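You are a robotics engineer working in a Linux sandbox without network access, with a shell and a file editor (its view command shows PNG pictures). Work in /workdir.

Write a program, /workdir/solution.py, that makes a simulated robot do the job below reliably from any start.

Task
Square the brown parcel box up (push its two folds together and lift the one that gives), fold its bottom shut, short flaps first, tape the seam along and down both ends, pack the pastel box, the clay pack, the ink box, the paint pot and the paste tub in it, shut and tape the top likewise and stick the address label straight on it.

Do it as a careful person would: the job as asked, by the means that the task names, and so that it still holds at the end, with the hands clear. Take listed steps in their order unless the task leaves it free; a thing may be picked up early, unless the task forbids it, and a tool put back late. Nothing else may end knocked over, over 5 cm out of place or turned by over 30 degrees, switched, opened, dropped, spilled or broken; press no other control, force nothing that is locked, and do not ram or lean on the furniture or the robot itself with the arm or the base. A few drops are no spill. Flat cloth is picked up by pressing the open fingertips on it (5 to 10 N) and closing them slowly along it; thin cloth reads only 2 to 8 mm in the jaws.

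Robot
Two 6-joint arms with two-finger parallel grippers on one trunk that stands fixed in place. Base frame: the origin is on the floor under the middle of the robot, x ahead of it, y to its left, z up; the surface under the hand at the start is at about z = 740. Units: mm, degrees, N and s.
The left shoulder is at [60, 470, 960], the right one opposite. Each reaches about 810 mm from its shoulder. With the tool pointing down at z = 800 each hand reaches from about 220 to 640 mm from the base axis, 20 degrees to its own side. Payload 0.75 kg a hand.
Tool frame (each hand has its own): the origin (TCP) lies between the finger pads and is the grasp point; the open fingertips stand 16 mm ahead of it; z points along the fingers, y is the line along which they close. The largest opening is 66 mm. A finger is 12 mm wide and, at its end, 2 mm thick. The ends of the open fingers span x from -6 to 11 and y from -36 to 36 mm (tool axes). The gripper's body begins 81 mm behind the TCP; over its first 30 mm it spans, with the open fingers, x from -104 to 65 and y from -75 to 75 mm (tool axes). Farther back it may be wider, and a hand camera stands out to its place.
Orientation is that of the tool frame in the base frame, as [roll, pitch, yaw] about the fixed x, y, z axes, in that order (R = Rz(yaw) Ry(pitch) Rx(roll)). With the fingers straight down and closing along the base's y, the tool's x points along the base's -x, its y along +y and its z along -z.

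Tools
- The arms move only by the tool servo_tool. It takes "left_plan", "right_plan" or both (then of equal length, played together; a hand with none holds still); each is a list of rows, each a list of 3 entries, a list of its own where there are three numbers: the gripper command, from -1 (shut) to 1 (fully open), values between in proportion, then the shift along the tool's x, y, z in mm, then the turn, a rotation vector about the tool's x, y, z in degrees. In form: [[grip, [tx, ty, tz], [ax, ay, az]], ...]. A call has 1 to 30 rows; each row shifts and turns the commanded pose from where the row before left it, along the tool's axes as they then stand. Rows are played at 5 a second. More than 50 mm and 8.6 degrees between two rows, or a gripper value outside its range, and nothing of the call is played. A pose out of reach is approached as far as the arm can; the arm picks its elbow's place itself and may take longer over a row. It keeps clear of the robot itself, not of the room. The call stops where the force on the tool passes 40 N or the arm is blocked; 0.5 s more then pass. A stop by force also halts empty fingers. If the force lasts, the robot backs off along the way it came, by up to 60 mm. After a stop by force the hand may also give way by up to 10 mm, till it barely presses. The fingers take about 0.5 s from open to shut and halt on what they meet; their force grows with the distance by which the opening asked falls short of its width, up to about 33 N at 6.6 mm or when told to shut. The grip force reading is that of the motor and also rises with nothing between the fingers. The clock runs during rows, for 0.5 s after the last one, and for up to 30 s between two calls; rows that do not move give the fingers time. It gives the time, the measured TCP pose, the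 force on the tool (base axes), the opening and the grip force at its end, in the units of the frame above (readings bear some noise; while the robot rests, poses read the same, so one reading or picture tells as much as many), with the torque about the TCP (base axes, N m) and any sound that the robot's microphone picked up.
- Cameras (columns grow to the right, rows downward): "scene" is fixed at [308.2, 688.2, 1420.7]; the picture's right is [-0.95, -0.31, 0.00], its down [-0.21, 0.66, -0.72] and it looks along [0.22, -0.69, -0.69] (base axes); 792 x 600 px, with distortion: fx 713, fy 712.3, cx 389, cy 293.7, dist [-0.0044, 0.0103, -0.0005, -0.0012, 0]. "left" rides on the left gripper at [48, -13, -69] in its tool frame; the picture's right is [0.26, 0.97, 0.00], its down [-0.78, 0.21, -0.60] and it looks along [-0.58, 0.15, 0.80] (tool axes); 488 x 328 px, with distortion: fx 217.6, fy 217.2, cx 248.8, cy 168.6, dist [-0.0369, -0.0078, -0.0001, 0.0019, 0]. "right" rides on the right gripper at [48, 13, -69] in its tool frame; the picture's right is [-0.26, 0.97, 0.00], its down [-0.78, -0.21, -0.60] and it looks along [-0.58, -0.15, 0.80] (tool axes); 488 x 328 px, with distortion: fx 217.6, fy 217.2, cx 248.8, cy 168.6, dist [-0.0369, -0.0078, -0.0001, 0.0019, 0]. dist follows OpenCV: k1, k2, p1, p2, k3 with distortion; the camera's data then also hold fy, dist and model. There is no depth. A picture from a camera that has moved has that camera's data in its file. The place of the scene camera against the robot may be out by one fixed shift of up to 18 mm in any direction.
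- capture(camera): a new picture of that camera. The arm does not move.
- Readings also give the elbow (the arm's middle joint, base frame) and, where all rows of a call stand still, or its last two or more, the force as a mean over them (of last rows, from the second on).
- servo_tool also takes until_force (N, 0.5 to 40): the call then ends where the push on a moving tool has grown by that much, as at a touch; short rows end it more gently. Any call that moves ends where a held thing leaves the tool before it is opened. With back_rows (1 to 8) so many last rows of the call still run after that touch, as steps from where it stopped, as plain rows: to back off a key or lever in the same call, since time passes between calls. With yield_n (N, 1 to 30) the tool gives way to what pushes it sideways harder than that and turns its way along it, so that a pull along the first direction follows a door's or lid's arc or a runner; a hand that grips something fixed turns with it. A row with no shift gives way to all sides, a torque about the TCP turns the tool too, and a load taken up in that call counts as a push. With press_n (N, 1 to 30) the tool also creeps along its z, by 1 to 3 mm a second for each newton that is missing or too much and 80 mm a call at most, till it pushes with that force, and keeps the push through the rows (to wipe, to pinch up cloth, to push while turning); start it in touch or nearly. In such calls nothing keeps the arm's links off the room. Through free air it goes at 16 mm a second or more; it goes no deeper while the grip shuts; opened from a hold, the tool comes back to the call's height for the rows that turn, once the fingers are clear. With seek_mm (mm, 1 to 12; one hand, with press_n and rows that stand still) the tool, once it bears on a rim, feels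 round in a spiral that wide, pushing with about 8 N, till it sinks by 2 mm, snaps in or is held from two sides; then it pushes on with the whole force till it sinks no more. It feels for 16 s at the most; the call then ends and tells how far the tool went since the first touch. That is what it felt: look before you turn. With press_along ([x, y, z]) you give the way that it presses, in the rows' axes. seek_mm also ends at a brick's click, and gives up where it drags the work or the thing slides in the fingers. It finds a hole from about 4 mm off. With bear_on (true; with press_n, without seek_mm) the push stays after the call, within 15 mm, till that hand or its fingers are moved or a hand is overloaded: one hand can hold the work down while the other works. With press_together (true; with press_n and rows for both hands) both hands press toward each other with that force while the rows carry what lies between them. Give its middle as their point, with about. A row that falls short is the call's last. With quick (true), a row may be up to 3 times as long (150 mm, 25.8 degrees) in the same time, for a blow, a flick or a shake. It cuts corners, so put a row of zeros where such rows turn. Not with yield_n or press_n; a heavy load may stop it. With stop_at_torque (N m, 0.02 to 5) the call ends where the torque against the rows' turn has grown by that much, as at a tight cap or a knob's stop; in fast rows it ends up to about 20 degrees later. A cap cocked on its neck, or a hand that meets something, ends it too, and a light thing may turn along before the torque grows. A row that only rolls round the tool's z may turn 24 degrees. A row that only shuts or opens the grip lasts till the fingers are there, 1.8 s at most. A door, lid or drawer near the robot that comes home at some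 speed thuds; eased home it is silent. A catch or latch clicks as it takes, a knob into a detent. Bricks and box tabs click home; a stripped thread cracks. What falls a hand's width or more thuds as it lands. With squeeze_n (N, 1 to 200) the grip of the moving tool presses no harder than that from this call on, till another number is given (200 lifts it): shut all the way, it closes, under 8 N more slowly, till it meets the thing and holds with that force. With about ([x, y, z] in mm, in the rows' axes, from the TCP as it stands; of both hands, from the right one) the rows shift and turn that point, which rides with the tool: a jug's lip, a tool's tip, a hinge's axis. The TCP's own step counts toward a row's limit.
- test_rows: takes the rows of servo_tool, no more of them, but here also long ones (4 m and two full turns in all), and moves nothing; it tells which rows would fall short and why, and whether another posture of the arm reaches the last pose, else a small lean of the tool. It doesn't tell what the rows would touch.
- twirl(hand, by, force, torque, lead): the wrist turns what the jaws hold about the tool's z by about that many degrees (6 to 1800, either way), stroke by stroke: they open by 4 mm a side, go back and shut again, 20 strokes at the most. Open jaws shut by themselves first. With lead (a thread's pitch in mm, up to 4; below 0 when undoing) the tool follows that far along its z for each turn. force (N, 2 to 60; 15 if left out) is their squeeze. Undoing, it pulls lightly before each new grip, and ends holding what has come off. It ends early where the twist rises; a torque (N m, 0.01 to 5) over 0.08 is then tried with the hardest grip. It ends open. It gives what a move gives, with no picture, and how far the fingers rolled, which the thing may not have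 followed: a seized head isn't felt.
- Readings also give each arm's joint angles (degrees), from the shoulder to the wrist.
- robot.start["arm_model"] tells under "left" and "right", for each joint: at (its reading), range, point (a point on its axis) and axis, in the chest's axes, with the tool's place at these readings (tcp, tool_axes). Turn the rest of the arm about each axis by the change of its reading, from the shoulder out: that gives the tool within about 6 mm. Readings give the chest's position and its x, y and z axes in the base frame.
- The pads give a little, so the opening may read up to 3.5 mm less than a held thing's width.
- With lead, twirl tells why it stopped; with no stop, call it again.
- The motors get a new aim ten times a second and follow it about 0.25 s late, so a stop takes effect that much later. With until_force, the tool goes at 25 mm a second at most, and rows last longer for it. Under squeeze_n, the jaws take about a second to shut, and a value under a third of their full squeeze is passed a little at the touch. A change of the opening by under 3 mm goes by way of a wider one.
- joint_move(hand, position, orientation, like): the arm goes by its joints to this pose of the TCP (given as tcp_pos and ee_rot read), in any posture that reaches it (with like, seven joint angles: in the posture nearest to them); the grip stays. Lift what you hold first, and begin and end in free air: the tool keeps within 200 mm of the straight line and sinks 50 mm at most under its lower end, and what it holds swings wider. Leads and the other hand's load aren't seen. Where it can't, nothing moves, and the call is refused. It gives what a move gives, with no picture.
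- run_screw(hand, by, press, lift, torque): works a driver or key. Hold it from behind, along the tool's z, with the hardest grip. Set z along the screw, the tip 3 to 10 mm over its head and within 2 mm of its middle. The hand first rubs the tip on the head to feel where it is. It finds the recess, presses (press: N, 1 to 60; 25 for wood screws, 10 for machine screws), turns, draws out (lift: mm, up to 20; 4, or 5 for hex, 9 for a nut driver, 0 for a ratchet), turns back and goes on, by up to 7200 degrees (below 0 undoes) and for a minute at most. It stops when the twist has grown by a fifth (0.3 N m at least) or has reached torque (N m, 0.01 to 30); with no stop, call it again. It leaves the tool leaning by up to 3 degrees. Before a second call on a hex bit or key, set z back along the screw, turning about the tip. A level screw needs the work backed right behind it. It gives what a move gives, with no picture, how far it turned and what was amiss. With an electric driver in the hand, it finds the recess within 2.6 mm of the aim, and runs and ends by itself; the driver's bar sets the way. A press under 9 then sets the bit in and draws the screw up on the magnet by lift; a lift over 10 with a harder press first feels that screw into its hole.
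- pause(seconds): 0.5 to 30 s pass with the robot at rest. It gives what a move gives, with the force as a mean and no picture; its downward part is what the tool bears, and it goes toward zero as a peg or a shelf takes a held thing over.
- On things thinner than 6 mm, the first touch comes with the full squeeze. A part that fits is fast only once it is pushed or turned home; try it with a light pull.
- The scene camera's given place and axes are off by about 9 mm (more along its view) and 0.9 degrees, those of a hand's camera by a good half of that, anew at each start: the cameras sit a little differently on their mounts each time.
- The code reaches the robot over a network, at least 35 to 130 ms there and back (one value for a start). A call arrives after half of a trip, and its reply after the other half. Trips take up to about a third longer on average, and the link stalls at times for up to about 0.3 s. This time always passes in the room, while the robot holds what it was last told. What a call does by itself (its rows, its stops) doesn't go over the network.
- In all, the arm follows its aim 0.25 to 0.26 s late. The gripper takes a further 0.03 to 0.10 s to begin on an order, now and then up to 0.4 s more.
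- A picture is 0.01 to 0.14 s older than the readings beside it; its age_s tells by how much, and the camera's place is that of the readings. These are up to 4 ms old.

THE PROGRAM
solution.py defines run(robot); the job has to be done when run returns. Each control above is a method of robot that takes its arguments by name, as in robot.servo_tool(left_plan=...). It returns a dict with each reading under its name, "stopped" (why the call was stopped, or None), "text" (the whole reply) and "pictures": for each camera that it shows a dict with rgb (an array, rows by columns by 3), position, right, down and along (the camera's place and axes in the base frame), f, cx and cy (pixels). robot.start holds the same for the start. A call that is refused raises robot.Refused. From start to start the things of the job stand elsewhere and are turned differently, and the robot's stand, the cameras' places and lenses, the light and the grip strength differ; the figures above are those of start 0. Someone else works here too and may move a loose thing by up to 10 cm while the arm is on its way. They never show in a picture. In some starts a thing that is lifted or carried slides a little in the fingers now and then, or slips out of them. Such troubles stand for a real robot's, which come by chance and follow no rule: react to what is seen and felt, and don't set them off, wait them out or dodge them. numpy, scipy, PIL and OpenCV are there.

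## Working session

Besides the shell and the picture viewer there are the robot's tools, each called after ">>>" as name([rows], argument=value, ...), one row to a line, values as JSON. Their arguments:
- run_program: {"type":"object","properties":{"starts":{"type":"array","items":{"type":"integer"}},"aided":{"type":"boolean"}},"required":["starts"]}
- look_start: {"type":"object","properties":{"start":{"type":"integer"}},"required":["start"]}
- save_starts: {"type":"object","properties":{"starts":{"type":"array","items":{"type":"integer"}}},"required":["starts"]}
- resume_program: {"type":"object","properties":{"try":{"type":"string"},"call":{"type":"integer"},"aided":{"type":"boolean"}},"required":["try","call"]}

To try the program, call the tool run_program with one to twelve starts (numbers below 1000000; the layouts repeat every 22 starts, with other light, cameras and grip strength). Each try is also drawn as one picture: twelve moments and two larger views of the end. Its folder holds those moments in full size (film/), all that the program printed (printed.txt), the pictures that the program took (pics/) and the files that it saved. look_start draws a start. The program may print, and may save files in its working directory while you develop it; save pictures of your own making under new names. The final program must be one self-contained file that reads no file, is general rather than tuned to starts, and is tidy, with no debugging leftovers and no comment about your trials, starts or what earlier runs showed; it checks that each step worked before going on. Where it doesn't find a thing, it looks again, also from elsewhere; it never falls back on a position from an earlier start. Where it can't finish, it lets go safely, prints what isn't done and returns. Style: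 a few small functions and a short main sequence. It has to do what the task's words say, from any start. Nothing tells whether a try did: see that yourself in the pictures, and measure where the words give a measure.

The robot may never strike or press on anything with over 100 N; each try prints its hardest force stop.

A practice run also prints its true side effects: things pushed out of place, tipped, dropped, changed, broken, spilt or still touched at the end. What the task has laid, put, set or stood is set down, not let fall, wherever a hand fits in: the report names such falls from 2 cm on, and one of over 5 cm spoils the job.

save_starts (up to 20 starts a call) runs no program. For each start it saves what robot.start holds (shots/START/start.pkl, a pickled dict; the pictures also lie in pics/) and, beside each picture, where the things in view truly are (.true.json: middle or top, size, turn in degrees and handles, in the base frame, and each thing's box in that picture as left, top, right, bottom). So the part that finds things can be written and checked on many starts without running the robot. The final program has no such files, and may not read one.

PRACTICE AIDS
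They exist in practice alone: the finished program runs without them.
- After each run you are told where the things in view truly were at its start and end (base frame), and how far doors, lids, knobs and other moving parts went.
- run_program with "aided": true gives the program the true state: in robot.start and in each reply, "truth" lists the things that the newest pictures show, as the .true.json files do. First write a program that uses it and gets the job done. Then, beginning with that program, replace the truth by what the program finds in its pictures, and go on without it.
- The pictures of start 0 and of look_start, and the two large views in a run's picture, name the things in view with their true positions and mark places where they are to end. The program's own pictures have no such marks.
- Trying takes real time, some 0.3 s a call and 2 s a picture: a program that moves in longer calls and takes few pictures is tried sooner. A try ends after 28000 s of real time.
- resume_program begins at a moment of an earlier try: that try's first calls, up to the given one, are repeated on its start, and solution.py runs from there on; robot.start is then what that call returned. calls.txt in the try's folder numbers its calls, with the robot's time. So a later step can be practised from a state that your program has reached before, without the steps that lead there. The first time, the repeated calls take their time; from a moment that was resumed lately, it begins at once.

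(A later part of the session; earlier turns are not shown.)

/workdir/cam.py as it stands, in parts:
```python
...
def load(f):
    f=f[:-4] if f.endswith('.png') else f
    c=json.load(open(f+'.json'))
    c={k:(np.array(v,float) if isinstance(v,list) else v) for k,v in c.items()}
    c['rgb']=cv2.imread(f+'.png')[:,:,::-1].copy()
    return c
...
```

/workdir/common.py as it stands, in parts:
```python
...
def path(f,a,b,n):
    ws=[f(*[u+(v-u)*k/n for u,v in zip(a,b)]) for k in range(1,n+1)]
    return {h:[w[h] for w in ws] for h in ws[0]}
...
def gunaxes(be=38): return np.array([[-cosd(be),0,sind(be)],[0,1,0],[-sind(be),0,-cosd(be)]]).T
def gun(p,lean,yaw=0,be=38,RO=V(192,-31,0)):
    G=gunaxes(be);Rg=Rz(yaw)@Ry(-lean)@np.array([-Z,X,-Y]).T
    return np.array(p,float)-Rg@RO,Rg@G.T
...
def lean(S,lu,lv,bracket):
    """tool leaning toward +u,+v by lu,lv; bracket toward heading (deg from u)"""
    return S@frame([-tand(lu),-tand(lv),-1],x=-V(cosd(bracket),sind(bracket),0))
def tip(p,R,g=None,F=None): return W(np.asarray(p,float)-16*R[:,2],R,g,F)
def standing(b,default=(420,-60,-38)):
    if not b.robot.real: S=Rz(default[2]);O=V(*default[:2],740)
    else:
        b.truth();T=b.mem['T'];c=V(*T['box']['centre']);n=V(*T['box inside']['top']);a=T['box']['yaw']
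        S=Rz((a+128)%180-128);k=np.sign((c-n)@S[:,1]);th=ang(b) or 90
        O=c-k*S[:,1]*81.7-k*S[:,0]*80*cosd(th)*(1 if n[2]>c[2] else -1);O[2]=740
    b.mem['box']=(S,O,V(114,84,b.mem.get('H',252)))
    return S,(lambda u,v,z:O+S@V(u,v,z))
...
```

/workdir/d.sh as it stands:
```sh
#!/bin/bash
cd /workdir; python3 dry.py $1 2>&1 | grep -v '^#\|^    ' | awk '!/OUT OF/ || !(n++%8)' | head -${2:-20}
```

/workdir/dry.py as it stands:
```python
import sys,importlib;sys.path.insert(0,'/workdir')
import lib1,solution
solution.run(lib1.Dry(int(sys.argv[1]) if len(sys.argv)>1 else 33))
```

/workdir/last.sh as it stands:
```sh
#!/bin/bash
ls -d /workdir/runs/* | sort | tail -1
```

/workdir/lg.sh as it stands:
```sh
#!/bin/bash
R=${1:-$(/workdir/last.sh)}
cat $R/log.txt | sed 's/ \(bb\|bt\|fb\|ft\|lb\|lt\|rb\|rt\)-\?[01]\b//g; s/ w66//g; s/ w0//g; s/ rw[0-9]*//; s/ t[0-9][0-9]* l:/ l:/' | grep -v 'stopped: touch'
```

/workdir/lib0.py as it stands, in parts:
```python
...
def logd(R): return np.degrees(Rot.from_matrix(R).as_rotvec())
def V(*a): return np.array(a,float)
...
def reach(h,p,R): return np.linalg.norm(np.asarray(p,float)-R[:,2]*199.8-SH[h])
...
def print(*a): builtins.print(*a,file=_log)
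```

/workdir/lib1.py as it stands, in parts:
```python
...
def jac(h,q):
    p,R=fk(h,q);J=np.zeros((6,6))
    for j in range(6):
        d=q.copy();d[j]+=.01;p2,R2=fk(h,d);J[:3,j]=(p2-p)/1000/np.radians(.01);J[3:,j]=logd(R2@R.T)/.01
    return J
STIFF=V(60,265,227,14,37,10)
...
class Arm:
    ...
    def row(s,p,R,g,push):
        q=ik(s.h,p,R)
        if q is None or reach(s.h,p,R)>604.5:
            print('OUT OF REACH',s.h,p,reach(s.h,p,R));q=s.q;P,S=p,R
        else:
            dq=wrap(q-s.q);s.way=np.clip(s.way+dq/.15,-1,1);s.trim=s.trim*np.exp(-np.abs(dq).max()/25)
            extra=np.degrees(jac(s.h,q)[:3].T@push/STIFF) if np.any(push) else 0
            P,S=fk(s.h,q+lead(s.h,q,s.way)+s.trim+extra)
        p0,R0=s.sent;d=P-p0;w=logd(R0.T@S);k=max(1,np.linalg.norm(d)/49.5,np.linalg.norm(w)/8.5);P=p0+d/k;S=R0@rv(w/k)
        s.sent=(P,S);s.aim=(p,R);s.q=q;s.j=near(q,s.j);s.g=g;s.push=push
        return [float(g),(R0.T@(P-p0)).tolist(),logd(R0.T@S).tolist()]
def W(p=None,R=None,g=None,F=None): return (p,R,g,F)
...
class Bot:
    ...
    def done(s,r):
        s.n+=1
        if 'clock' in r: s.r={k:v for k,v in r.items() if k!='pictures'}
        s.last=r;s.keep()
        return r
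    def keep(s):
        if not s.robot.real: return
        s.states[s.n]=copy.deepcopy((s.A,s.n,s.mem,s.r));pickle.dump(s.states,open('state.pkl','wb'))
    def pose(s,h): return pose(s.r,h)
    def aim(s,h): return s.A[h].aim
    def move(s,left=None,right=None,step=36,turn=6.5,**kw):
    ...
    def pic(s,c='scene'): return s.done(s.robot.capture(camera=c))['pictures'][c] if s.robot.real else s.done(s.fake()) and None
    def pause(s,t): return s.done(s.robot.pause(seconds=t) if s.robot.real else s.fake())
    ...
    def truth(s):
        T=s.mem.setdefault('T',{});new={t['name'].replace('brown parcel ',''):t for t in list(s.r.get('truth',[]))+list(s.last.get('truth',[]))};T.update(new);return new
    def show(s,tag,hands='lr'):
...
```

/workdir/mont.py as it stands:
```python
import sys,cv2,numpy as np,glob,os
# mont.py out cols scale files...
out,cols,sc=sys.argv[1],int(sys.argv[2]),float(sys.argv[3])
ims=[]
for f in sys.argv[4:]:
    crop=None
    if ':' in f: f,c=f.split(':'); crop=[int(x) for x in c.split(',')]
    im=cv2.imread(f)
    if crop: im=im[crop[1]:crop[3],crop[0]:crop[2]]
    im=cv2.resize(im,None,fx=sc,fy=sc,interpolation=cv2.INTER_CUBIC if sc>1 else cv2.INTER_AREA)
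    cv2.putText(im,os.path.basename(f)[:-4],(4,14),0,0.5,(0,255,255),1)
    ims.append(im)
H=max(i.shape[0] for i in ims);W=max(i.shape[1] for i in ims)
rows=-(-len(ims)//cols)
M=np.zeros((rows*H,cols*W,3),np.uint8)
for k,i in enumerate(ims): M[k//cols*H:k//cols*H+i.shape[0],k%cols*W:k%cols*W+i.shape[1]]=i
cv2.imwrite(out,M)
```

View /workdir/v/a.png

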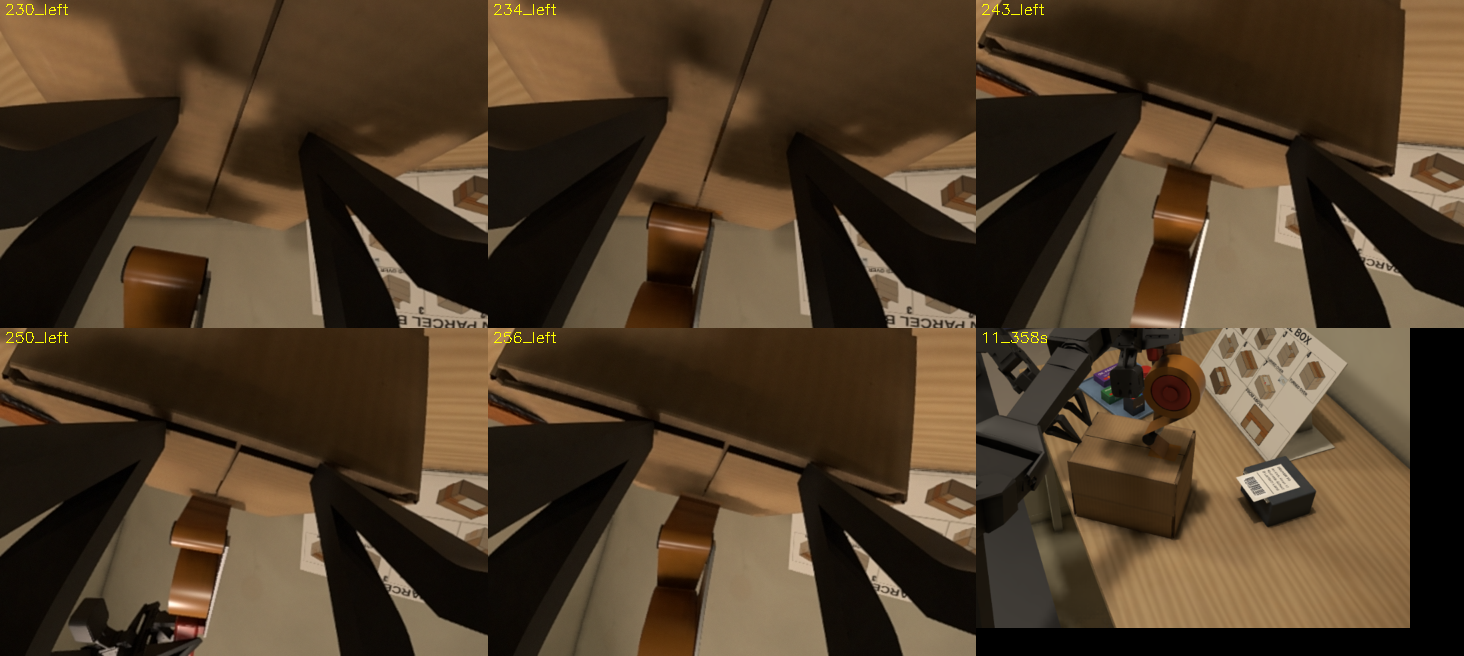

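View /workdir/runs/051_start33/film.png

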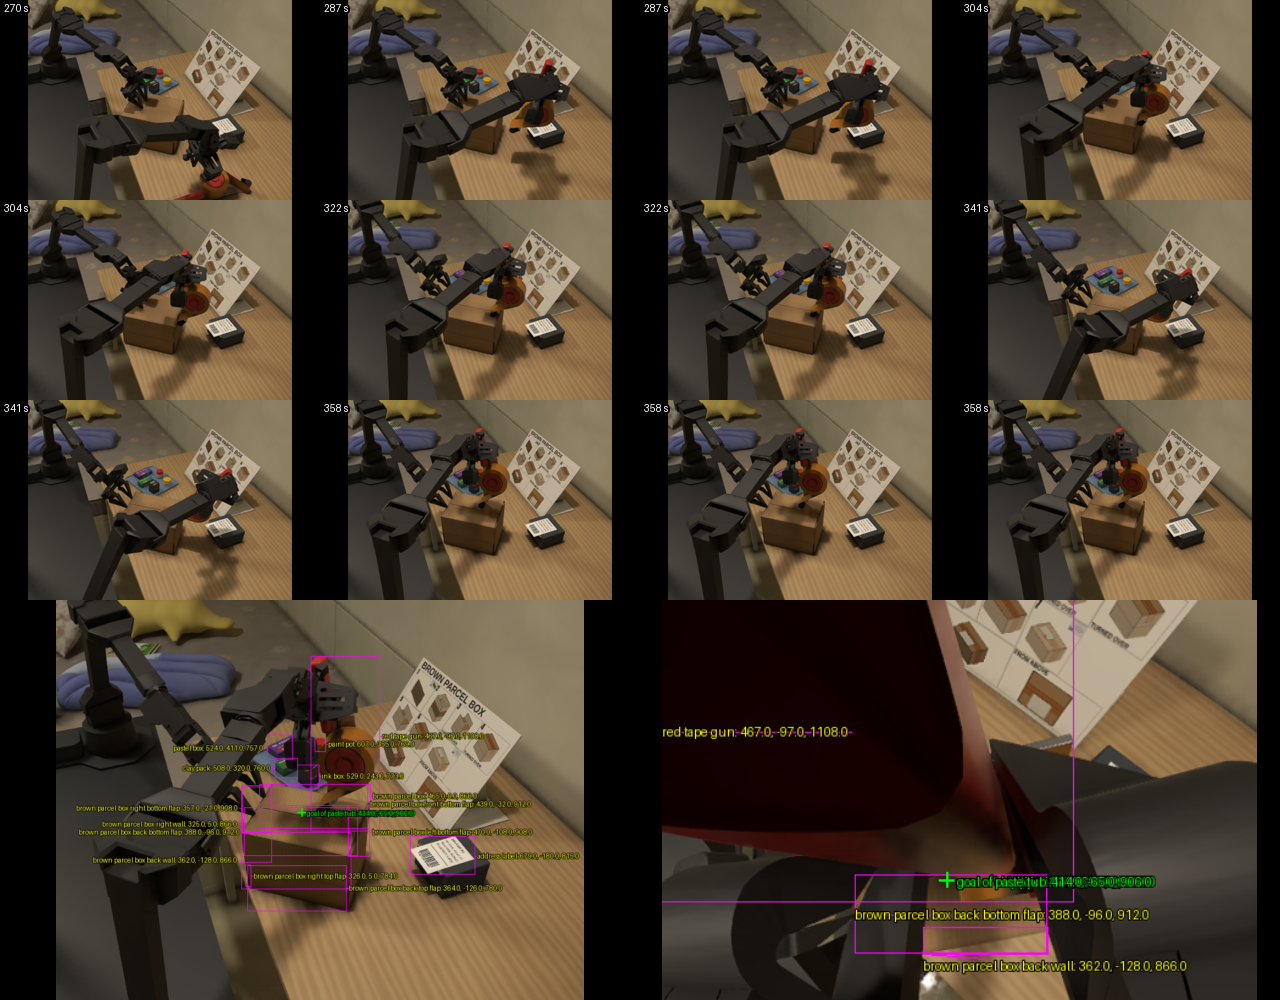

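```bash
cd /workdir; python3 - <<'E'
s=open('lib1.py').read()
s=s.replace("""            extra=np.degrees(jac(s.h,q)[:3].T@push/STIFF) if np.any(push) else 0
""","""            at=R@getattr(s,'at',0*Z)/1000;m,c=getattr(s,'load',(0,0*Z));w=np.r_[push+m*Z,np.cross(at,push)+np.cross(R@c/1000,m*Z)]
            extra=np.degrees(jac(s.h,q).T@w/STIFF) if np.any(w) else 0
""")
s=s.replace("""        s.last=r;s.keep()
""","""        s.last=r;s.keep()
        for l in r.get('text','').split('\\n'):
            if 'heard' in l: print(f'  #{s.n}',l)
""")
open('lib1.py','w').write(s)
E
cat > solution.py <<'E'
import sys,time; sys.path.insert(0,'/workdir')
from common import *
def run(robot):
    b=Bot(robot,('050_start33',180));b.mem['H']=176
    S,P=standing(b,(415,-58,-38));u_=S[:,0];v_=S[:,1];psi=math.degrees(math.atan2(u_[1],u_[0]))
    G=gunaxes(38);A=b.A['right'];A.at=G@V(192,-31,0);A.load=(3.5,G@V(90,10,0))
    def tg(tag):
        b.show(tag);t=b.truth().get('red tape gun');O=P(0,0,0)
        if t: print('    gun',(V(*t['centre'])-O)@S,t['yaw'],t['tilt'],'tcp',(b.pose('right')[0]-O)@S,'rot',logd(b.pose('right')[1]@b.aim('right')[1].T)@S,'T',b.r['right_wrist_torque'])
    g=lambda u,z,l,F=None:W(*gun(P(u,10,z),l,psi),None,F)
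    b.move(right=g(100,230,0));b.move(right=g(160,210,-8));b.move(right=g(160,135,-8));b.pic();tg('near')
    for l,f,dw in ((-8,9,2),(-25,5,2),(-25,10,2),(-38,10,2)):
        b.move(right=g(140,135,l));b.move(right=g(126,135,l),step=6)
        b.move(right=g(125,135,l,-f*u_),left=W(F=-12*Z+.6*f*u_));b.pause(dw);b.pic();tg(f'press {l} {f}')
        b.move(right=g(125,160,l),step=4);tg('up')
        b.move(right=g(125,160,l,0*Z),left=W(F=-12*Z));r=b.move(right=g(150,190,l),step=6);b.pic();tg('away')
        if 'rip' in r['text']: break
        b.move(right=g(160,135,l))
E
./d.sh 33; grep -n "def show" -A3 lib1.py | head -5; tail -5 runs/050_start33/calls.txt
```

```text
170:    def show(s,tag,hands='lr'):
171-        o=f'#{s.n} {tag} t{s.r["clock"]:.0f}'
172-        for h in SH:
173-            if h[0] in hands:
176 309.1 s capture
177 309.4 s capture
178 312.5 s servo_tool
179 312.7 s capture
180 312.9 s capture
```

>>> resume_program(try="050_start33", call=180, aided=true)

```text
start 33: the program ran to its end; ended at 377 s after 44 calls; force stops 0; side effects: pc carton back bottom is still touched; pc carton front bottom is still touched; pc gun is still touched; pc gun does not stay where it was left; picture: runs/052_start33/film.png
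truly, at the start (base frame, mm): brown parcel box middle [465.0, -25.0, 742.0], turned -90.0 degrees; pastel box middle [524.0, 411.0, 757.0], turned 19.0 degrees; brown parcel box inside top [425.0, -25.0, 823.0], turned -90.0 degrees; clay pack middle [508.0, 320.0, 760.0], turned 19.0 degrees; ink box middle [529.0, 243.0, 773.0], turned 19.0 degrees; paint pot middle [607.0, 355.0, 769.0], turned 109.0 degrees; paste tub middle [619.0, 274.0, 764.0], turned 109.0 degrees; address label middle [679.0, -180.0, 815.0], turned -90.0 degrees; goods tray middle [550.0, 335.0, 745.0], turned 19.0 degrees; brown parcel box front bottom flap middle [379.0, -25.0, 742.0], turned to 0.0 degrees (shut 90.0, open 0.0); brown parcel box left bottom flap middle [383.0, 5.0, 748.0], turned to 0.0 degrees (shut 90.0, open 0.0); brown parcel box back bottom flap middle [379.0, -185.0, 751.0], turned to 0.0 degrees (shut 90.0, open 0.0); brown parcel box right bottom flap middle [383.0, -215.0, 745.0], turned to -0.0 degrees (shut 90.0, open 0.0); brown parcel box left wall middle [465.0, 5.0, 748.0], turned to 2.0 degrees (shut 90.0, open 0.0); brown parcel box back wall middle [465.0, -185.0, 751.0], turned to 178.0 degrees (shut 90.0, open 0.0); brown parcel box right wall middle [465.0, -215.0, 745.0], turned to 2.0 degrees (shut 90.0, open 0.0)
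truly, at the end (base frame, mm): brown parcel box middle [411.0, 39.0, 866.0], turned 147.0 degrees; pastel box middle [524.0, 411.0, 757.0], turned 19.0 degrees; brown parcel box inside top [366.0, -29.0, 906.0], turned 147.0 degrees; clay pack middle [508.0, 320.0, 760.0], turned 19.0 degrees; ink box middle [529.0, 243.0, 773.0], turned 19.0 degrees; paint pot middle [607.0, 355.0, 769.0], turned 109.0 degrees; paste tub middle [619.0, 274.0, 764.0], turned 109.0 degrees; address label middle [679.0, -180.0, 815.0], turned -90.0 degrees; brown parcel box front bottom flap middle [389.0, 5.0, 915.0], turned to 86.0 degrees (shut 90.0, open 0.0); brown parcel box back bottom flap middle [348.0, -67.0, 916.0], turned to 84.4 degrees (shut 90.0, open 0.0); brown parcel box left bottom flap middle [427.0, -71.0, 909.0], turned to 89.6 degrees (shut 90.0, open 0.0); brown parcel box right bottom flap middle [310.0, 9.0, 908.0], turned to 89.6 degrees (shut 90.0, open 0.0); red tape gun middle [627.0, -216.0, 959.0], turned 148.0 degrees; brown parcel box back wall middle [326.0, -101.0, 866.0], turned to 88.2 degrees (shut 90.0, open 0.0); brown parcel box left wall middle [462.0, -92.0, 866.0], turned to 91.8 degrees (shut 90.0, open 0.0); brown parcel box right wall middle [275.0, 30.0, 866.0], turned to 91.8 degrees (shut 90.0, open 0.0)
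truly, parts that move: brown parcel box front bottom flap turns from 90 (shut) to 0 (open) degrees: 0 at the start, 0 to 90.3 on the way, 86 at the end; brown parcel box left bottom flap turns from 90 (shut) to 0 (open) degrees: 0 at the start, 0 to 90 on the way, 89.6 at the end; brown parcel box back bottom flap turns from 90 (shut) to 0 (open) degrees: 0 at the start, 0 to 89.4 on the way, 84.4 at the end; brown parcel box right bottom flap turns from 90 (shut) to 0 (open) degrees: -0 at the start, -0 to 90 on the way, 89.6 at the end; brown parcel box left wall turns from 90 (shut) to 0 (open) degrees: 2 at the start, 2 to 91.8 on the way, 91.8 at the end; brown parcel box back wall turns from 90 (shut) to 0 (open) degrees: 178 at the start, 88.2 to 178 on the way, 88.2 at the end; brown parcel box right wall turns from 90 (shut) to 0 (open) degrees: 2 at the start, 2 to 91.8 on the way, 91.8 at the end; brown parcel box right top flap turns from 90 (shut) to 0 (open) degrees: 0.1 at the start, 0.1 to 0.1 on the way, 0.1 at the end
```

```bash
cd /workdir; ./lg.sh; R=$(./last.sh); python3 mont.py v/a.png 4 1.0 $(for f in $R/pics/*scene.png; do echo $f:230,100,610,450; done)
```

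```text
#184 near l:[382 -29 932] e[2 -1 9] F[-3 3 14] w49 r:[592 -184 1067] e[0 -1 6] F[2 1 -2] w22 | box[465 7 866] y142 t90 bb89 fb90 lb90 lw90 rb90
    gun [226.    4.1 265. ] 133.0 92 tcp [217.9   9.2 327.3] rot [ 1.7  1.3 -0.6] T [-0.03, 0.08, 0.11]
  #187 heard: rip
#189 press -8 9 l:[382 -29 932] e[2 -2 9] F[-5 5 17] w50 r:[551 -148 1076] e[-13 14 15] F[15 -4 -6] w26 | box[465 6 866] y142 t90 bb89 fb90 lb90 lw90 rb90
    gun [180.9   8.2 274. ] 143.0 90 tcp [163.8  12.8 335.9] rot [3.4 7.  0.9] T [-1.15, -1.71, -0.04]
  #190 heard: rip, rip
#190 up l:[382 -29 932] e[2 -2 9] F[-6 4 17] w50 r:[549 -145 1101] e[-15 17 15] F[10 -5 -9] w26 | box[465 6 866] y142 t90 bb89 fb90 lb90 lw90 rb90
    gun [179.1  10.6 299. ] 86.0 91 tcp [160.2  14.1 360.9] rot [3.8 6.6 2.6] T [-1.05, -1.6, -0.07]
#193 away l:[382 -28 932] e[2 -1 9] F[0 0 14] w50 r:[582 -178 1126] e[-2 -1 10] F[-7 -3 -8] w22 | box[466 7 866] y142 t90 bb89 fb90 lb90 lw90 rb90
    gun [217.4   3.8 319. ] 112.0 93 tcp [205.9   8.  385.7] rot [ 1.9  1.5 -0.3] T [0.15, -0.03, -0.09]
  #194 heard: snap
  #197 heard: rip
#199 press -25 5 l:[382 -28 932] e[2 -1 9] F[-3 4 16] w50 r:[601 -190 1052] e[-4 3 16] F[13 -2 -5] w23 | box[466 7 866] y142 t90 bb89 fb90 lb90 lw90 rb90
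    gun [222.7   6.7 244. ] 131.0 96 tcp [229.1   9.9 311.5] rot [3.4 3.6 0.2] T [-0.75, -0.93, -0.09]
  #200 heard: rip
#200 up l:[382 -28 932] e[2 -1 9] F[-4 4 15] w50 r:[599 -188 1076] e[-6 6 15] F[6 -3 -7] w23 | box[466 7 866] y142 t90 bb89 fb90 lb90 lw90 rb90
    gun [222.1   7.5 268. ] 133.0 96 tcp [226.3  10.9 336.2] rot [3.8 3.5 1.1] T [-0.59, -0.96, -0.17]
#203 away l:[382 -28 932] e[2 -1 9] F[3 -4 16] w50 r:[621 -208 1104] e[-4 1 13] F[-8 -1 -6] w22 | box[465 7 866] y142 t90 bb89 fb90 lb90 lw90 rb90
    gun [248.8   4.2 296. ] 135.0 94 tcp [255.4   8.4 363.7] rot [2.3 1.9 0.1] T [0.06, -0.14, -0.09]
  #205 heard: snap
  #207 heard: rip
#209 press -25 10 l:[382 -29 932] e[2 -1 9] F[-9 10 16] w50 r:[595 -180 1059] e[-10 14 23] F[16 -5 -5] w26 | box[465 7 866] y142 t90 bb89 fb90 lb90 lw90 rb90
    gun [216.2  11.7 249. ] 135.0 96 tcp [217.7  14.7 318.6] rot [5.1 5.8 1.7] T [-1.44, -1.85, -0.15]
  stopped: stopped in row 7 (right hand): the arm was blocked; the commanded pose is now the measured one
  #210 heard: rip
#210 up l:[382 -29 932] e[2 -2 10] F[-3 4 6] w50 r:[595 -185 1081] e[0 0 0] F[0 -2 -4] w24 | box[465 7 866] y142 t90 bb89 fb90 lb90 lw90 rb90
    gun [218.4   5.8 271. ] 138.0 96 tcp [220.7  10.3 341.2] rot [5.8 3.1 3.9] T [-0.16, -0.24, 0.07]
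#213 away l:[378 -28 933] e[-2 -1 10] F[5 -4 5] w50 r:[620 -199 1109] e[-5 10 18] F[-10 -2 -8] w22 | box[461 8 867] y142 t90 bb88 fb90 lb90 lw90 rb90
    gun [241.2   5.8 298. ] 145.0 92 tcp [249.2  14.7 368.9] rot [ 2.   2.8 -0.3] T [0.11, -0.13, -0.1]
  #217 heard: rip
#219 press -38 10 l:[375 -34 936] e[-5 -6 14] F[-2 0 5] w50 r:[605 -170 1039] e[-26 44 32] F[8 -3 -5] w25 | box[415 36 866] y147 t90 bb84 fb85 lb90 lw92 rb90
    gun [197.9  19.  230. ] 149.0 95 tcp [219.7  28.8 299.3] rot [4.5 8.3 3.7] T [-0.65, -1.04, -0.08]
  #220 heard: rip
#220 up l:[375 -34 937] e[-5 -6 14] F[-2 1 4] w50 r:[605 -168 1065] e[-26 46 33] F[7 -3 -7] w25 | box[413 37 866] y147 t90 bb84 fb85 lb90 lw92 rb90
    gun [196.7  20.6 256. ] 149.0 96 tcp [218.9  29.7 325. ] rot [4.7 9.1 3.8] T [-0.42, -0.95, -0.07]
#223 away l:[374 -32 936] e[-6 -4 14] F[4 -3 5] w50 r:[645 -219 1081] e[-6 10 19] F[-10 0 -6] w22 | box[411 39 866] y147 t90 bb84 fb86 lb90 lw92 rb90
    gun [258.    3.8 274. ] 147.0 93 tcp [281.6  14.1 341.2] rot [2.9 2.7 0.1] T [0.04, -0.18, -0.11]
```

View /workdir/v/a.png

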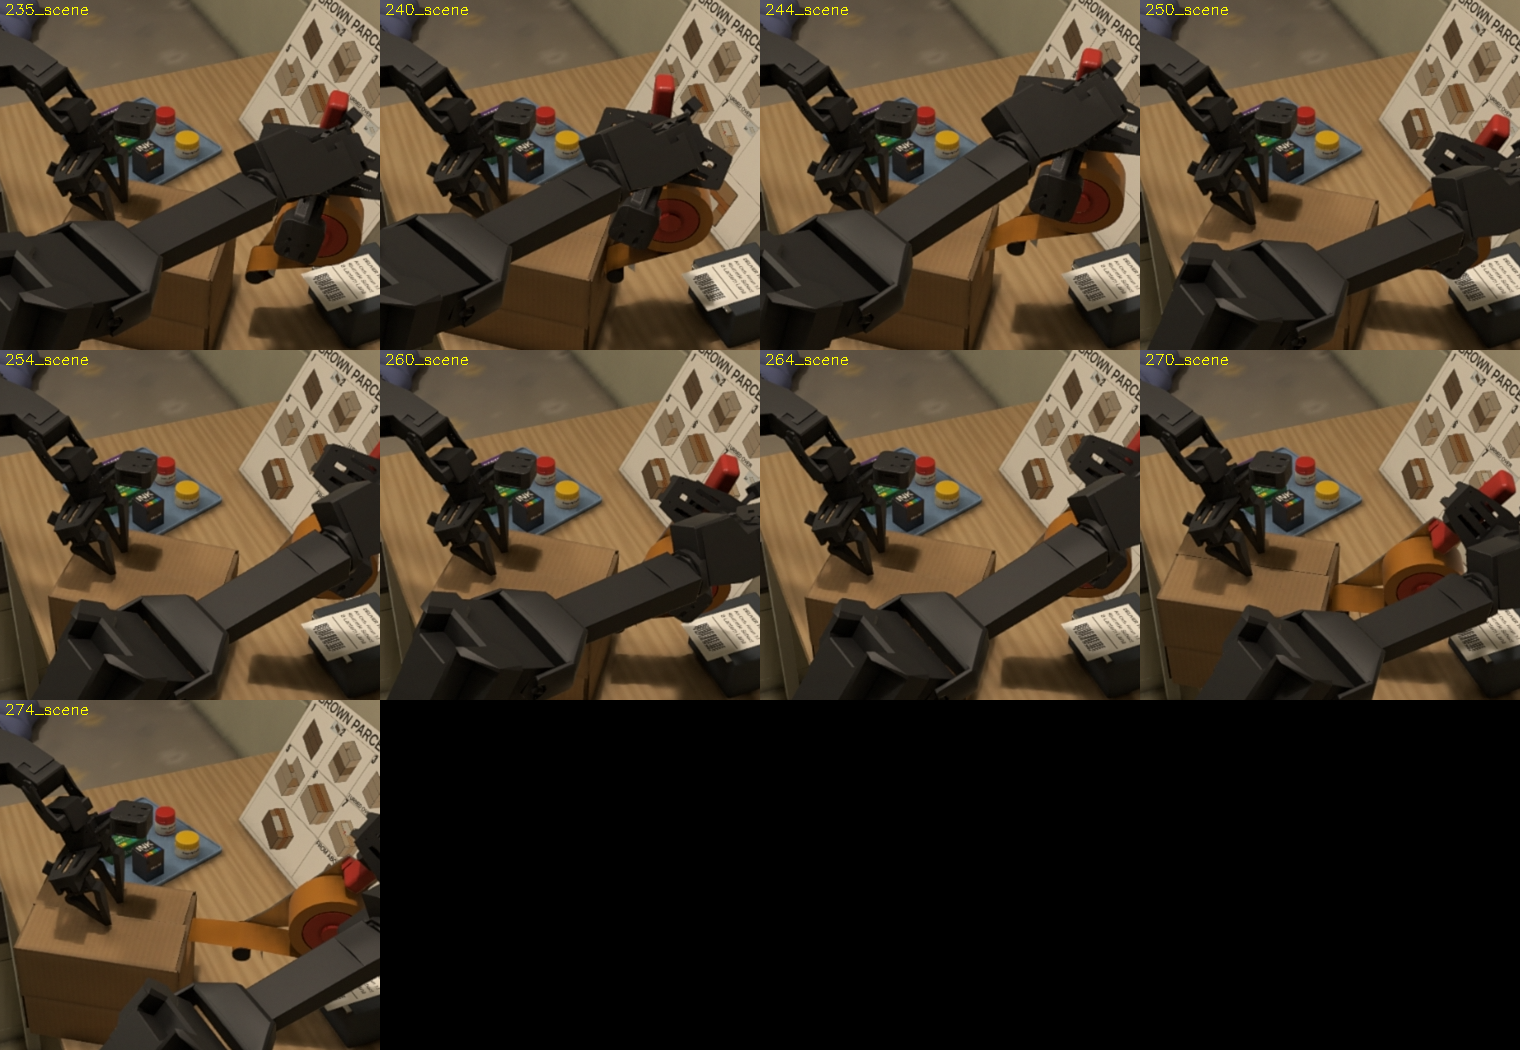

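```bash
cd /workdir; cat > solution.py <<'E'
import sys,time; sys.path.insert(0,'/workdir')
from common import *
def run(robot):
    b=Bot(robot,('050_start33',180));b.mem['H']=176
    S,P=standing(b,(415,-58,-38));u_=S[:,0];v_=S[:,1];psi=math.degrees(math.atan2(u_[1],u_[0]))
    G=gunaxes(38);A=b.A['right'];A.at=G@V(192,-31,0);A.load=(2.5,G@V(90,10,0))
    def tg(tag):
        b.show(tag);t=b.truth().get('red tape gun');O=P(0,0,0)
        if t: print('    gun',(V(*t['centre'])-O)@S,'tcp',(b.pose('right')[0]-O)@S,'rot',logd(b.pose('right')[1]@b.aim('right')[1].T)@S,'T',b.r['right_wrist_torque'])
    g=lambda u,z,l,F=None:W(*gun(P(u,10,z),l,psi),None,F)
    b.move(right=g(100,230,0));b.move(right=g(160,210,-12));b.move(right=g(150,120,-12))
    b.move(right=g(126,120,-12),step=6)
    b.move(right=g(125,120,-12,-4.5*u_),left=W(F=-12*Z+2*u_));tg('press')
    b.move(right=[g(125,168,-12),g(121,180,-10,-3*u_-3*Z),g(110,184,-5,-8*Z),g(50,184,0,-10*Z)],step=5);b.pic();b.pic('left');tg('top')
    RL=lean(S,-15,45,-100)
    b.move(left=W(P(-60,0,230),F=0*Z));tg('left off')
    b.move(left=tip(P(-30,65,215),RL,0));b.move(left=tip(P(-30,60,168),RL,F=-8*Z),step=10);b.pic('left');tg('left on')
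    b.move(right=g(-100,184,0),step=8);b.pic('left');tg('end')
    b.move(right=[g(-115,184,0,-2*Z),g(-170,184,0,0*Z)],step=6);b.pic('left');b.pic();tg('out')
    for z in (174,164,154,144,134):
        r=b.move(right=g(-170,z,0),step=5);tg(z)
        if 'snap' in r['text']: break
    b.pic('left');b.pic()
    b.move(right=g(-200,z,0));b.move(right=g(-200,230,0));b.pic()
    b.move(right=g(0,260,0),left=W(P(-30,85,230),F=0*Z));b.pic();b.pic('left');tg('free')
E
./d.sh 33
```

```text
  WARN #194 {'right J6': (-18, 19)}
  WARN #196 {'right J6': (-33, 13)}
  WARN #199 {'right J6': (-34, 2)}
  WARN #200 {'right J6': (-36, 2)}
  WARN #201 {'right J6': (-37, 2)}
  WARN #202 {'right J6': (-38, 2)}
  WARN #203 {'right J6': (-39, 2)}
  WARN #206 {'right J6': (-45, 1)}
  WARN #207 {'right J6': (-45, 0)}
  WARN #209 {'right J6': (-34, 0)}
```

```bash
cd /workdir; cat > t.py <<'E'
from common import *
import builtins
pr=builtins.print
def gax(be,roll):
    G=gunaxes(be)
    return Rz(180)@G if roll else G
def gp(p,lean,yaw,be,roll):
    G=gax(be,roll);Rg=Rz(yaw)@Ry(-lean)@np.array([-Z,X,-Y]).T
    return np.array(p,float)-Rg@V(192,-31,0),Rg@G.T
for roll in (0,1):
    pr('pick',roll,ik('right',V(450,-397,764),gax(5,roll).T).round())
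for be,roll in((38,0),(58,1)):
  for psi,c in((-38,(415,-58)),(-38,(420,-120)),(-15,(415,-120)),(0,(415,-130)),(15,(410,-150)),(-60,(420,-150))):
    S=Rz(psi);pr(be,psi,c)
    for u,z,l in((150,120,-12),(110,184,0),(-110,184,0),(-170,150,0),(-125,130,60)):
        p,R=gp(V(*c,740)+S@V(u,0,z),l,psi,be,roll);q=ik('right',p,R)
        pr('   ',u,l,round(reach('right',p,R)),None if q is None else q.round().astype(int),end='')
    pr()
E
python3 t.py | sed 's/  */ /g'
```

```text
pick 0 [ 11. 28. 114. -2. 34. 12.]
pick 1 [ 11. 28. 114. -2. 34. -168.]
38 -38 (415, -58)
 150 -12 513 [ 17 24 75 48 49 128] 110 0 505 [ 29 12 78 27 43 145] -110 0 479 [ 60 6 87 -10 36 -167] -170 0 471 [ 68 9 89 -24 33 -150] -125 60 533 [ 95 41 68 -76 72 -141]
38 -38 (420, -120)
 150 -12 505 [ 9 22 78 51 54 121] 110 0 487 [ 20 8 84 35 46 134] -110 0 440 [ 54 -3 98 -3 33 -177] -170 0 425 [ 64 -1 102 -19 29 -156] -125 60 472 [ 95 29 89 -79 70 -132]
38 -15 (415, -120)
 150 -12 603 [ 14 53 23 49 83 128] 110 0 554 [ 20 25 59 44 68 118] -110 0 427 [ 43 -7 102 37 44 130] -170 0 384 [ 52 -11 113 34 33 137] -125 60 316 [ 101 4 128 -97 56 -116]
38 0 (415, -130)
 150 -12 660 None 110 0 598 [ 20 42 30 48 86 117] -110 0 433 [ 33 -5 100 49 61 108] -170 0 374 [ 40 -13 115 50 51 107] -125 60 207 [ 99 -17 151 -113 44 -109]
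38 15 (410, -150)
 150 -12 699 None 110 0 630 None -110 0 445 [25 -2 97 52 79 93] -170 0 378 [ 27 -12 114 54 73 88] -125 60 119 [ 73 -50 169 -171 11 -74]
38 -60 (420, -150)
 150 -12 402 [ 5 1 108 52 35 126] 110 0 423 [ 22 -8 103 11 34 166] -110 0 456 [ 59 0 94 -34 43 -135] -170 0 463 [ 67 7 91 -43 44 -122] -125 60 581 [ 87 53 44 -72 89 -148]
58 -38 (415, -58)
 150 -12 576 [ 19 35 47 27 76 -31] 110 0 570 [ 31 24 51 11 75 -21] -110 0 548 [59 17 62 -4 69 7] -170 0 538 [66 19 66 -8 64 16] -125 60 602 [ 94 61 24 -65 98 16]
58 -38 (420, -120)
 150 -12 565 [ 12 32 54 29 77 -38] 110 0 550 [ 24 18 61 15 73 -29] -110 0 509 [54 7 77 -1 65 2] -170 0 493 [62 7 82 -6 59 12] -125 60 541 [ 94 40 65 -64 89 33]
58 -15 (415, -120)
 150 -12 651 None 110 0 605 [ 24 43 18 24 97 -43] -110 0 491 [ 47 2 83 16 67 -31] -170 0 450 [ 56 -3 95 12 58 -23] -125 60 384 [103 11 112 -72 70 46]
58 0 (415, -130)
 150 -12 699 None 110 0 638 None -110 0 487 [ 40 1 84 25 74 -52] -170 0 432 [ 47 -8 100 23 65 -49] -125 60 271 [106 -9 138 -81 60 49]
58 15 (410, -150)
 150 -12 729 None 110 0 659 None -110 0 485 [ 33 0 85 30 85 -72] -170 0 421 [ 37 -10 103 30 76 -73] -125 60 163 [106 -40 160 -82 49 36]
58 -60 (420, -150)
 150 -12 469 [ 7 8 90 26 58 -29] 110 0 492 [23 2 83 4 64 -8] -110 0 520 [ 56 10 73 -14 69 27] -170 0 524 [ 63 15 71 -18 67 36] -125 60 646 None
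```

```bash
cd /workdir; cat > t.py <<'E'
from common import *
import builtins,pickle
pr=builtins.print
S=Rz(-38)
for u in(0,-60,-110,-170):
    for l in(0,-15,-25,-35):
        p,R=gun(V(415,-58,740)+S@V(u,10,184),l,-38);pr(u,l,ik('right',p,R).round().astype(int)[3:],end=' ')
    pr()
import json,glob
for n in range(22):
    for f in sorted(glob.glob(f'shots/{n}/pics/*.true.json')+glob.glob(f'shots/{n}/*.true.json')):
        T=json.load(open(f));T=T if isinstance(T,list) else T.get('things',T)
        g=[t for t in T if 'gun' in t['name']]
        if g: pr(n,g[0]['centre'],g[0]['yaw'],end=' | ');break
pr(g)
E
python3 t.py | sed 's/  */ /g'
```

```text
0 0 [ 11 37 166] 0 -15 [ 37 43 151] 0 -25 [ 50 48 144] 0 -35 [ 60 54 141] 
-60 0 [ -1 36 -179] -60 -15 [ 30 37 160] -60 -25 [ 47 42 149] -60 -35 [ 61 47 142] 
-110 0 [ -10 37 -167] -110 -15 [ 23 34 170] -110 -25 [ 43 36 156] -110 -35 [ 60 41 145] 
-170 0 [ -20 40 -155] -170 -15 [ 10 31 -174] -170 -25 [ 35 31 167] -170 -35 [ 58 34 150] 
[]
```

```bash
cd /workdir/runs; for n in 036 037 038 040 043 044 045 047 048; do echo "## $n"; tail -n +4 ${n}_start33/solution.py; echo; done
```

```text
## 036
    t=b.truth().get('box inside') or b.mem['T']['box inside'] if b.robot.real else dict(top=[425,-25,823],yaw=-90)
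    B=Rz(t['yaw']+90);O=V(*t['top'][:2],740)+B@V(40,0,0)
    return B,(lambda x,y,z:O+B@V(x,y,z))
def run(robot):
    b=Bot(robot);b.pic()
    la,ra,h=19,24,2.5
    B,P=boxframe(b);x=-8
    RL=B@Rx(-la)@Rz(-90)@DOWN;tl=RL@V(6,0,16)
    RR=B@Rx(ra)@Rz(90)@DOWN;tr=RR@V(6,0,16)
    b.move(left=W(P(x,134,130)-tl,RL,-1),right=W(P(x,-294,130)-tr,RR,-1))
    b.move(left=W(P(x,126,20)-tl,RL),right=W(P(x,-294,20)-tr,RR));b.settle('left','right')
    b.move(left=W(P(x,126,-8)-tl),right=W(P(x,-294,-4)-tr),step=4)
    dl=b.pose('left')[0][2]+tl[2]-740;dr=b.pose('right')[0][2]+tr[2]-740;print('---',la,ra,h,round(dl,1),round(dr,1));b.show('down')
    b.move(right=W(P(x,-293,dr+h+2)-tr))
    b.move(right=W(P(x,-275,dr+h)-tr),step=3);b.settle('right');b.show('touch')
    b.move(right=W(F=B@V(0,7,-1)),left=W(F=B@V(0,-6,-3)));b.show('sq')
    for a,F in((6,11),(11,10),(18,6),(28,3),(40,1.5),(52,1),(62,1)):
        b.move(right=W(P(x,-115-160*cosd(a),dr+h+160*(sind(a)-sind(2)))-tr,F=B@V(0,F,0)),left=W(F=B@V(0,1-F,-F/2)),step=6);b.show(f'up{a}')
    b.pic()
    b.move(right=W(P(x,-135-160*cosd(45),160*sind(45))-tr,F=V(0,0,0)),left=W(F=V(0,0,0)),step=12);b.show('back')
    b.move(right=W(P(x,-300,120)-tr),step=12);b.show('back')
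    b.move(right=W(P(x,-300,220)-tr),left=W(P(x,170,150)-tl));b.show('rel');b.pause(3);b.show('rest');b.pic()

## 037
    b=Bot(robot,('036_start33',26))
    B,P=boxframe(b);x=-8
    RL=B@Rz(-22)@Ry(-48)@DOWN;tl=RL@V(6,0,16)
    RR=B@Rx(24)@Rz(90)@DOWN;tr=RR@V(-6,0,16)
    b.move(left=W(P(-150,-30,130)-tl,RL),right=W(P(x,-290,60)-tr,RR))
    b.move(left=W(P(-140,-50,30)-tl),right=W(P(x,-282,20)-tr));b.settle('left','right')
    b.move(left=[W(P(-114,-60,12)-tl),W(P(-112,-60,-6)-tl,F=V(0,0,-3))],step=6);b.show('pin');b.pic('left')
    def fold(a):
        if a<=80: return P(x,-112-160*cosd(a)-3,3+160*sind(a)-20)-tr
        return P(x,-110-140*cosd(a)-3.4*sind(a),3.4+140*sind(a)-3.4*cosd(a))-tr
    b.move(right=W(fold(13),F=B@V(0,4,0)),step=6);b.show('touch')
    for a,F in((25,3),(40,2),(60,1.5),(80,1),(100,1),(112,1)):
        b.move(right=W(fold(a),F=B@V(0,F,0)),step=10);b.show(f'up{a}')
    for a in (118,124):
        b.move(right=W(fold(60),F=V(0,0,0)),step=15);b.show('back')
        b.move(right=[W(fold(90)),W(fold(a),F=B@V(0,1,0))],step=15);b.show(f'up{a}')
    b.move(right=[W(fold(95),F=V(0,0,0)),W(fold(60))],step=15);b.show('back');b.pause(5);b.show('wait')
    b.move(right=W(P(x,-260,220)-tr),left=[W(P(-116,-60,15)-tl,F=V(0,0,0)),W(P(-160,-40,60)-tl)],step=20);b.show('rel');b.pic('left');b.pic()

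## 038
    b=Bot(robot,('037_start33',48))
    B,P=boxframe(b,(437,-19,823,-88));th=58.5
    C=P(0,-80*cosd(th),3.4+80*sind(th))
    g=lambda C,Q,bend=20,**k:backgrip(C,Q,th,10,bend,-1,y=0,**k)
    b.move(right=W(P(-130,-260,240)),left=W(P(-160,60,200)))
    w=g(C,B,back=55,g=1)
    b.go(right=W(w[0]+V(0,0,50),w[1],1),left=W(V(330,250,930),frame([.6,-1,-.5],y=[1,1,0]),1))
    b.move(right=W(w[0]-V(0,0,20)));b.move(right=W(g(C,B)[0]-V(0,0,18)),step=12);b.show('in');b.pic('right')
    b.move(right=g(C,B),step=5);b.grip('right',-1);b.pic('left');b.show('grip')
    Q1=np.array([-Z,X,-Y]).T
    b.move(right=g(C+V(-10,0,50),B));b.show('lift')
    for t,c in((.33,(460,-60,925)),(.66,(440,-60,930)),(1,(430,-50,900))):
        b.move(right=[g(c,slerp(B,Q1,t))],turn=4);b.show(f'{t}');print(b.truth().get('box'))
    b.pic('left');b.pic()
    b.move(right=g((430,-50,863),Q1,bend=5),step=5);b.show('down');print(b.truth().get('box'))
    b.grip('right',.6);b.show('open');b.move(right=g((430,-50,863),Q1,bend=5,back=70));b.pic('left');b.show('out');print(b.truth().get('box'))

## 040
    b=Bot(robot,('038_start33',63))
    Q=np.array([-Z,X,-Y]).T;C=V(412,-44,866)
    L=lambda C,th,bend=8,**k:longgrip(C,Q,th,-1,-80,bend,**k)
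    R=lambda C,th,bend=8,**k:longgrip(C,Q,th,1,-2,bend,yaw=10,**k)
    b.move(right=R(C-V(0,0,6),70))
    w=L(C,70,0);l=L(C,70,8)
    b.go(left=W(w[0]+V(0,0,70),l[1],.6));b.settle('left');b.pic('left')
    b.move(left=W(w[0]-V(0,0,4)),step=12);b.show('in');b.grip('left',-1);b.show('grip')
    C=V(400,-20,890)
    b.move(left=L(C,70),right=R(C,70));b.show('up');last=70
    for top in (135,148,160,170):
        b.move(**path(lambda t:dict(left=L(C,t),right=R(C,t)),[last],[top],6),step=15);b.pic();b.show(f'sh{top}')
        b.move(**path(lambda t:dict(left=L(C,t),right=R(C,t)),[top],[90],6),step=15);b.show('90');last=90
        b.grip('left',.6);b.show('open');b.pause(3);b.show('rest');b.pause(20);b.show('rest')
        if top<165: b.grip('left',-1)
    D=C-V(0,0,30)
    b.move(left=L(D,90,back=70),right=R(D,90));b.grip('right',.6);b.move(right=R(D,90,back=70));b.pause(20);b.pic();b.show('end')

## 043
    b=Bot(robot,('040_start33',81))
    Q=np.array([-Z,X,-Y]).T;C=V(400,-20,890)
    L=lambda C,Q,bend=8,**k:longgrip(C,Q,90,-1,-80,bend,**k)
    R=lambda C,Q,bend=8,**k:longgrip(C,Q,90,1,-2,bend,yaw=10,**k)
    b.move(left=[L(C,Q,back=70),W(V(320,200,1050))])
    Q=Rz(-38)@Q;C=V(412,-55,885)
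    b.move(right=R(C,Q),turn=4);b.move(right=R(C-V(0,0,28),Q),step=8);b.grip('right',.6);b.move(right=R(C,Q,back=60));b.pic();b.show('down')
    S,P=standing(b);print(P(0,0,0),S[:,0]*100)
    RL=lean(S,-30,-8,90);RR=lean(S,28,-24,90)
    def short(a,r=58,off=0,F=0):
        u=110-r*sind(a)+(3.4+off)*cosd(a);z=168+r*cosd(a)+(3.4+off)*sind(a)-5
        return dict(left=tip(P(-u,0,z),RL,-1,S@V(cosd(a),0,-sind(a))*F),right=tip(P(u,0,z),RR,-1,S@V(-cosd(a),0,-sind(a))*F))
    b.go(left=tip(P(-150,0,290),RL,-1),right=tip(P(145,0,265),RR,-1))
    b.move(**short(0,off=20));b.show('at')
    b.move(**short(0,off=0),step=8);b.show(0)
    for a in (10,20,35,50,70,90,110):
        b.move(**short(a,F=4),step=8);b.show(a)
    for a,r in ((125,52),(140,48),(155,45),(170,45)):
        b.move(**short(a,r,F=4),step=8);b.show(a)
    b.pic()
    b.move(**path(short,[170,45],[50,58],6));b.pause(2);b.pic();b.show('short')

## 044
    b=Bot(robot,('043_start33',87))
    S,P=standing(b);print(P(0,0,0),S[:,0]*100);u_=S[:,0]
    RL=lean(S,-25,-8,90);RR=lean(S,22,-22,90)
    def short(a,r=58,off=0,F=0):
        u=110-r*sind(a)+(3.4+off)*cosd(a);z=168+r*cosd(a)+(3.4+off)*sind(a)-7
        return dict(left=pad(P(-u,0,z),RL,-u_,0,S@V(cosd(a),0,-sind(a))*F),right=pad(P(u,0,z),RR,u_,0,S@V(-cosd(a),0,-sind(a))*F))
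    b.go(**short(0,112,off=16))
    b.move(**short(0,off=14));b.show('at')
    b.move(**short(0,off=0),step=8);b.show(0)
    for a in (10,20,35,50,70,90,110):
        b.move(**short(a,F=4),step=8);b.show(a)
    for a,r in ((125,52),(140,48),(155,45),(170,45)):
        b.move(**short(a,r,F=4),step=8);b.show(a)
    b.pic()
    b.move(**path(short,[170,45],[50,58],6));b.pause(2);b.pic();b.show('short')

## 045
    b=Bot(robot,('044_start33',105))
    S,P=standing(b,(415,-69,-43));print(P(0,0,0),S[:,0]*100);u_=S[:,0]
    b.move(left=tip(P(-100,0,290),b.aim('left')[1],-1),right=tip(P(100,-10,290),b.aim('right')[1],-1))
    RL=lean(S,-25,27,10);RR=lean(S,5,-38,90)
    def long(a,r=55,off=0,F=0):
        v=80-r*sind(a)+(3.4+off)*cosd(a);z=172+r*cosd(a)+(3.4+off)*sind(a)-7
        return dict(left=tip(P(0,v,z),RL,-1,S@V(0,-cosd(a),-sind(a))*F),right=tip(P(0,-v,z),RR,-1,S@V(0,cosd(a),-sind(a))*F))
    b.go(left=tip(P(-10,115,280),RL,-1),right=tip(P(0,-115,280),RR,-1))
    b.move(**long(0,off=25));b.show('at')
    b.move(**long(0),step=8);b.show(0)
    for a in (10,20,35,50,70,90):
        b.move(**long(a,F=5),step=8);b.show(a)
    b.pic()
    b.move(left=tip(P(0,50,270),RL,F=0*Z),right=tip(P(0,-50,270),RR,F=0*Z));b.pic();b.show('long')

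## 047
    b=Bot(robot,('045_start33',106))
    b.pic()
    S,P=standing(b,(415,-69,-43));print(P(0,0,0),S[:,0]*100);u_=S[:,0];v_=S[:,1]
    RH=lean(S,0,-3,90);G=lambda a,**k:flapgrip(S,P,172-5,a,**k)
    b.go(left=G(0,back=70,g=.6),right=tip(P(0,-15,270),RH,1))
    b.move(left=G(0),right=tip(P(0,-15,200),RH));b.grip('left',-1);b.show('grip')
    b.move(right=tip(P(0,-15,146),RH),left=G(0,F=-6*Z),step=10);b.show('hold');b.pic('left')
    for a in (12,25,40,55): b.move(left=G(a,F=-8*Z-v_*2),turn=3);b.show(a)
    b.pic()
    RR=lean(S,10,-35,90)
    def long(a,r=58,off=0,F=0):
        v=80-r*sind(a)+(3.4+off)*cosd(a);z=172+r*cosd(a)+(3.4+off)*sind(a)-7
        return dict(right=tip(P(30,-v,z),RR,-1,S@V(0,cosd(a),-sind(a))*F))
    b.move(right=tip(P(0,-15,285),RH));b.show('out')
    b.move(right=tip(P(30,-115,285),RR,-1));b.move(**long(0,off=25));b.move(**long(0),step=8);b.show(0)
    for a in (10,20,35,50,70,92):
        b.move(**long(a,F=4),step=8);b.show(a)
    b.pic()

## 048
    b=Bot(robot,('047_start33',118))
    S,P=standing(b,(415,-69,-43));print(P(0,0,0),S[:,0]*100);u_=S[:,0];v_=S[:,1]
    G=lambda a,k,**kw:flapgrip(S,P,172-5,a,k,**kw,**(dict(pitch=80,roll=1) if k<0 else {}))
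    b.move(right=W(V(400,-330,1020),DOWN))
    for k in (1,-1):
        if k<0:
            b.go(left=G(0,k,back=80,g=.6));b.move(left=G(0,k));b.grip('left',-1);b.move(left=G(0,k,F=-6*Z));b.show('grip')
            for a in (20,40,55): b.move(left=G(a,k,F=-8*Z-k*v_*2),turn=4);b.show(a)
        for a in (68,78): b.move(left=G(a,k,F=-8*Z),turn=4);b.show(a)
        b.move(left=[G(58,k),G(40,k,F=0*Z)]);b.grip('left',-.4);b.move(left=G(40,k,back=70));b.pic();b.show('rel')
    S,P=standing(b,(415,-69,-43))
    RL=lean(S,-25,0,0)
    b.go(left=tip(P(-40,25,275),RL,1))
    b.move(left=tip(P(-40,15,235),RL));b.show('a')
    b.move(left=tip(P(-40,0,205),RL),step=10);b.show('b')
    b.move(left=tip(P(-40,0,168),RL,F=-8*Z),step=10);b.show('c');b.pic();b.pic('left')
```

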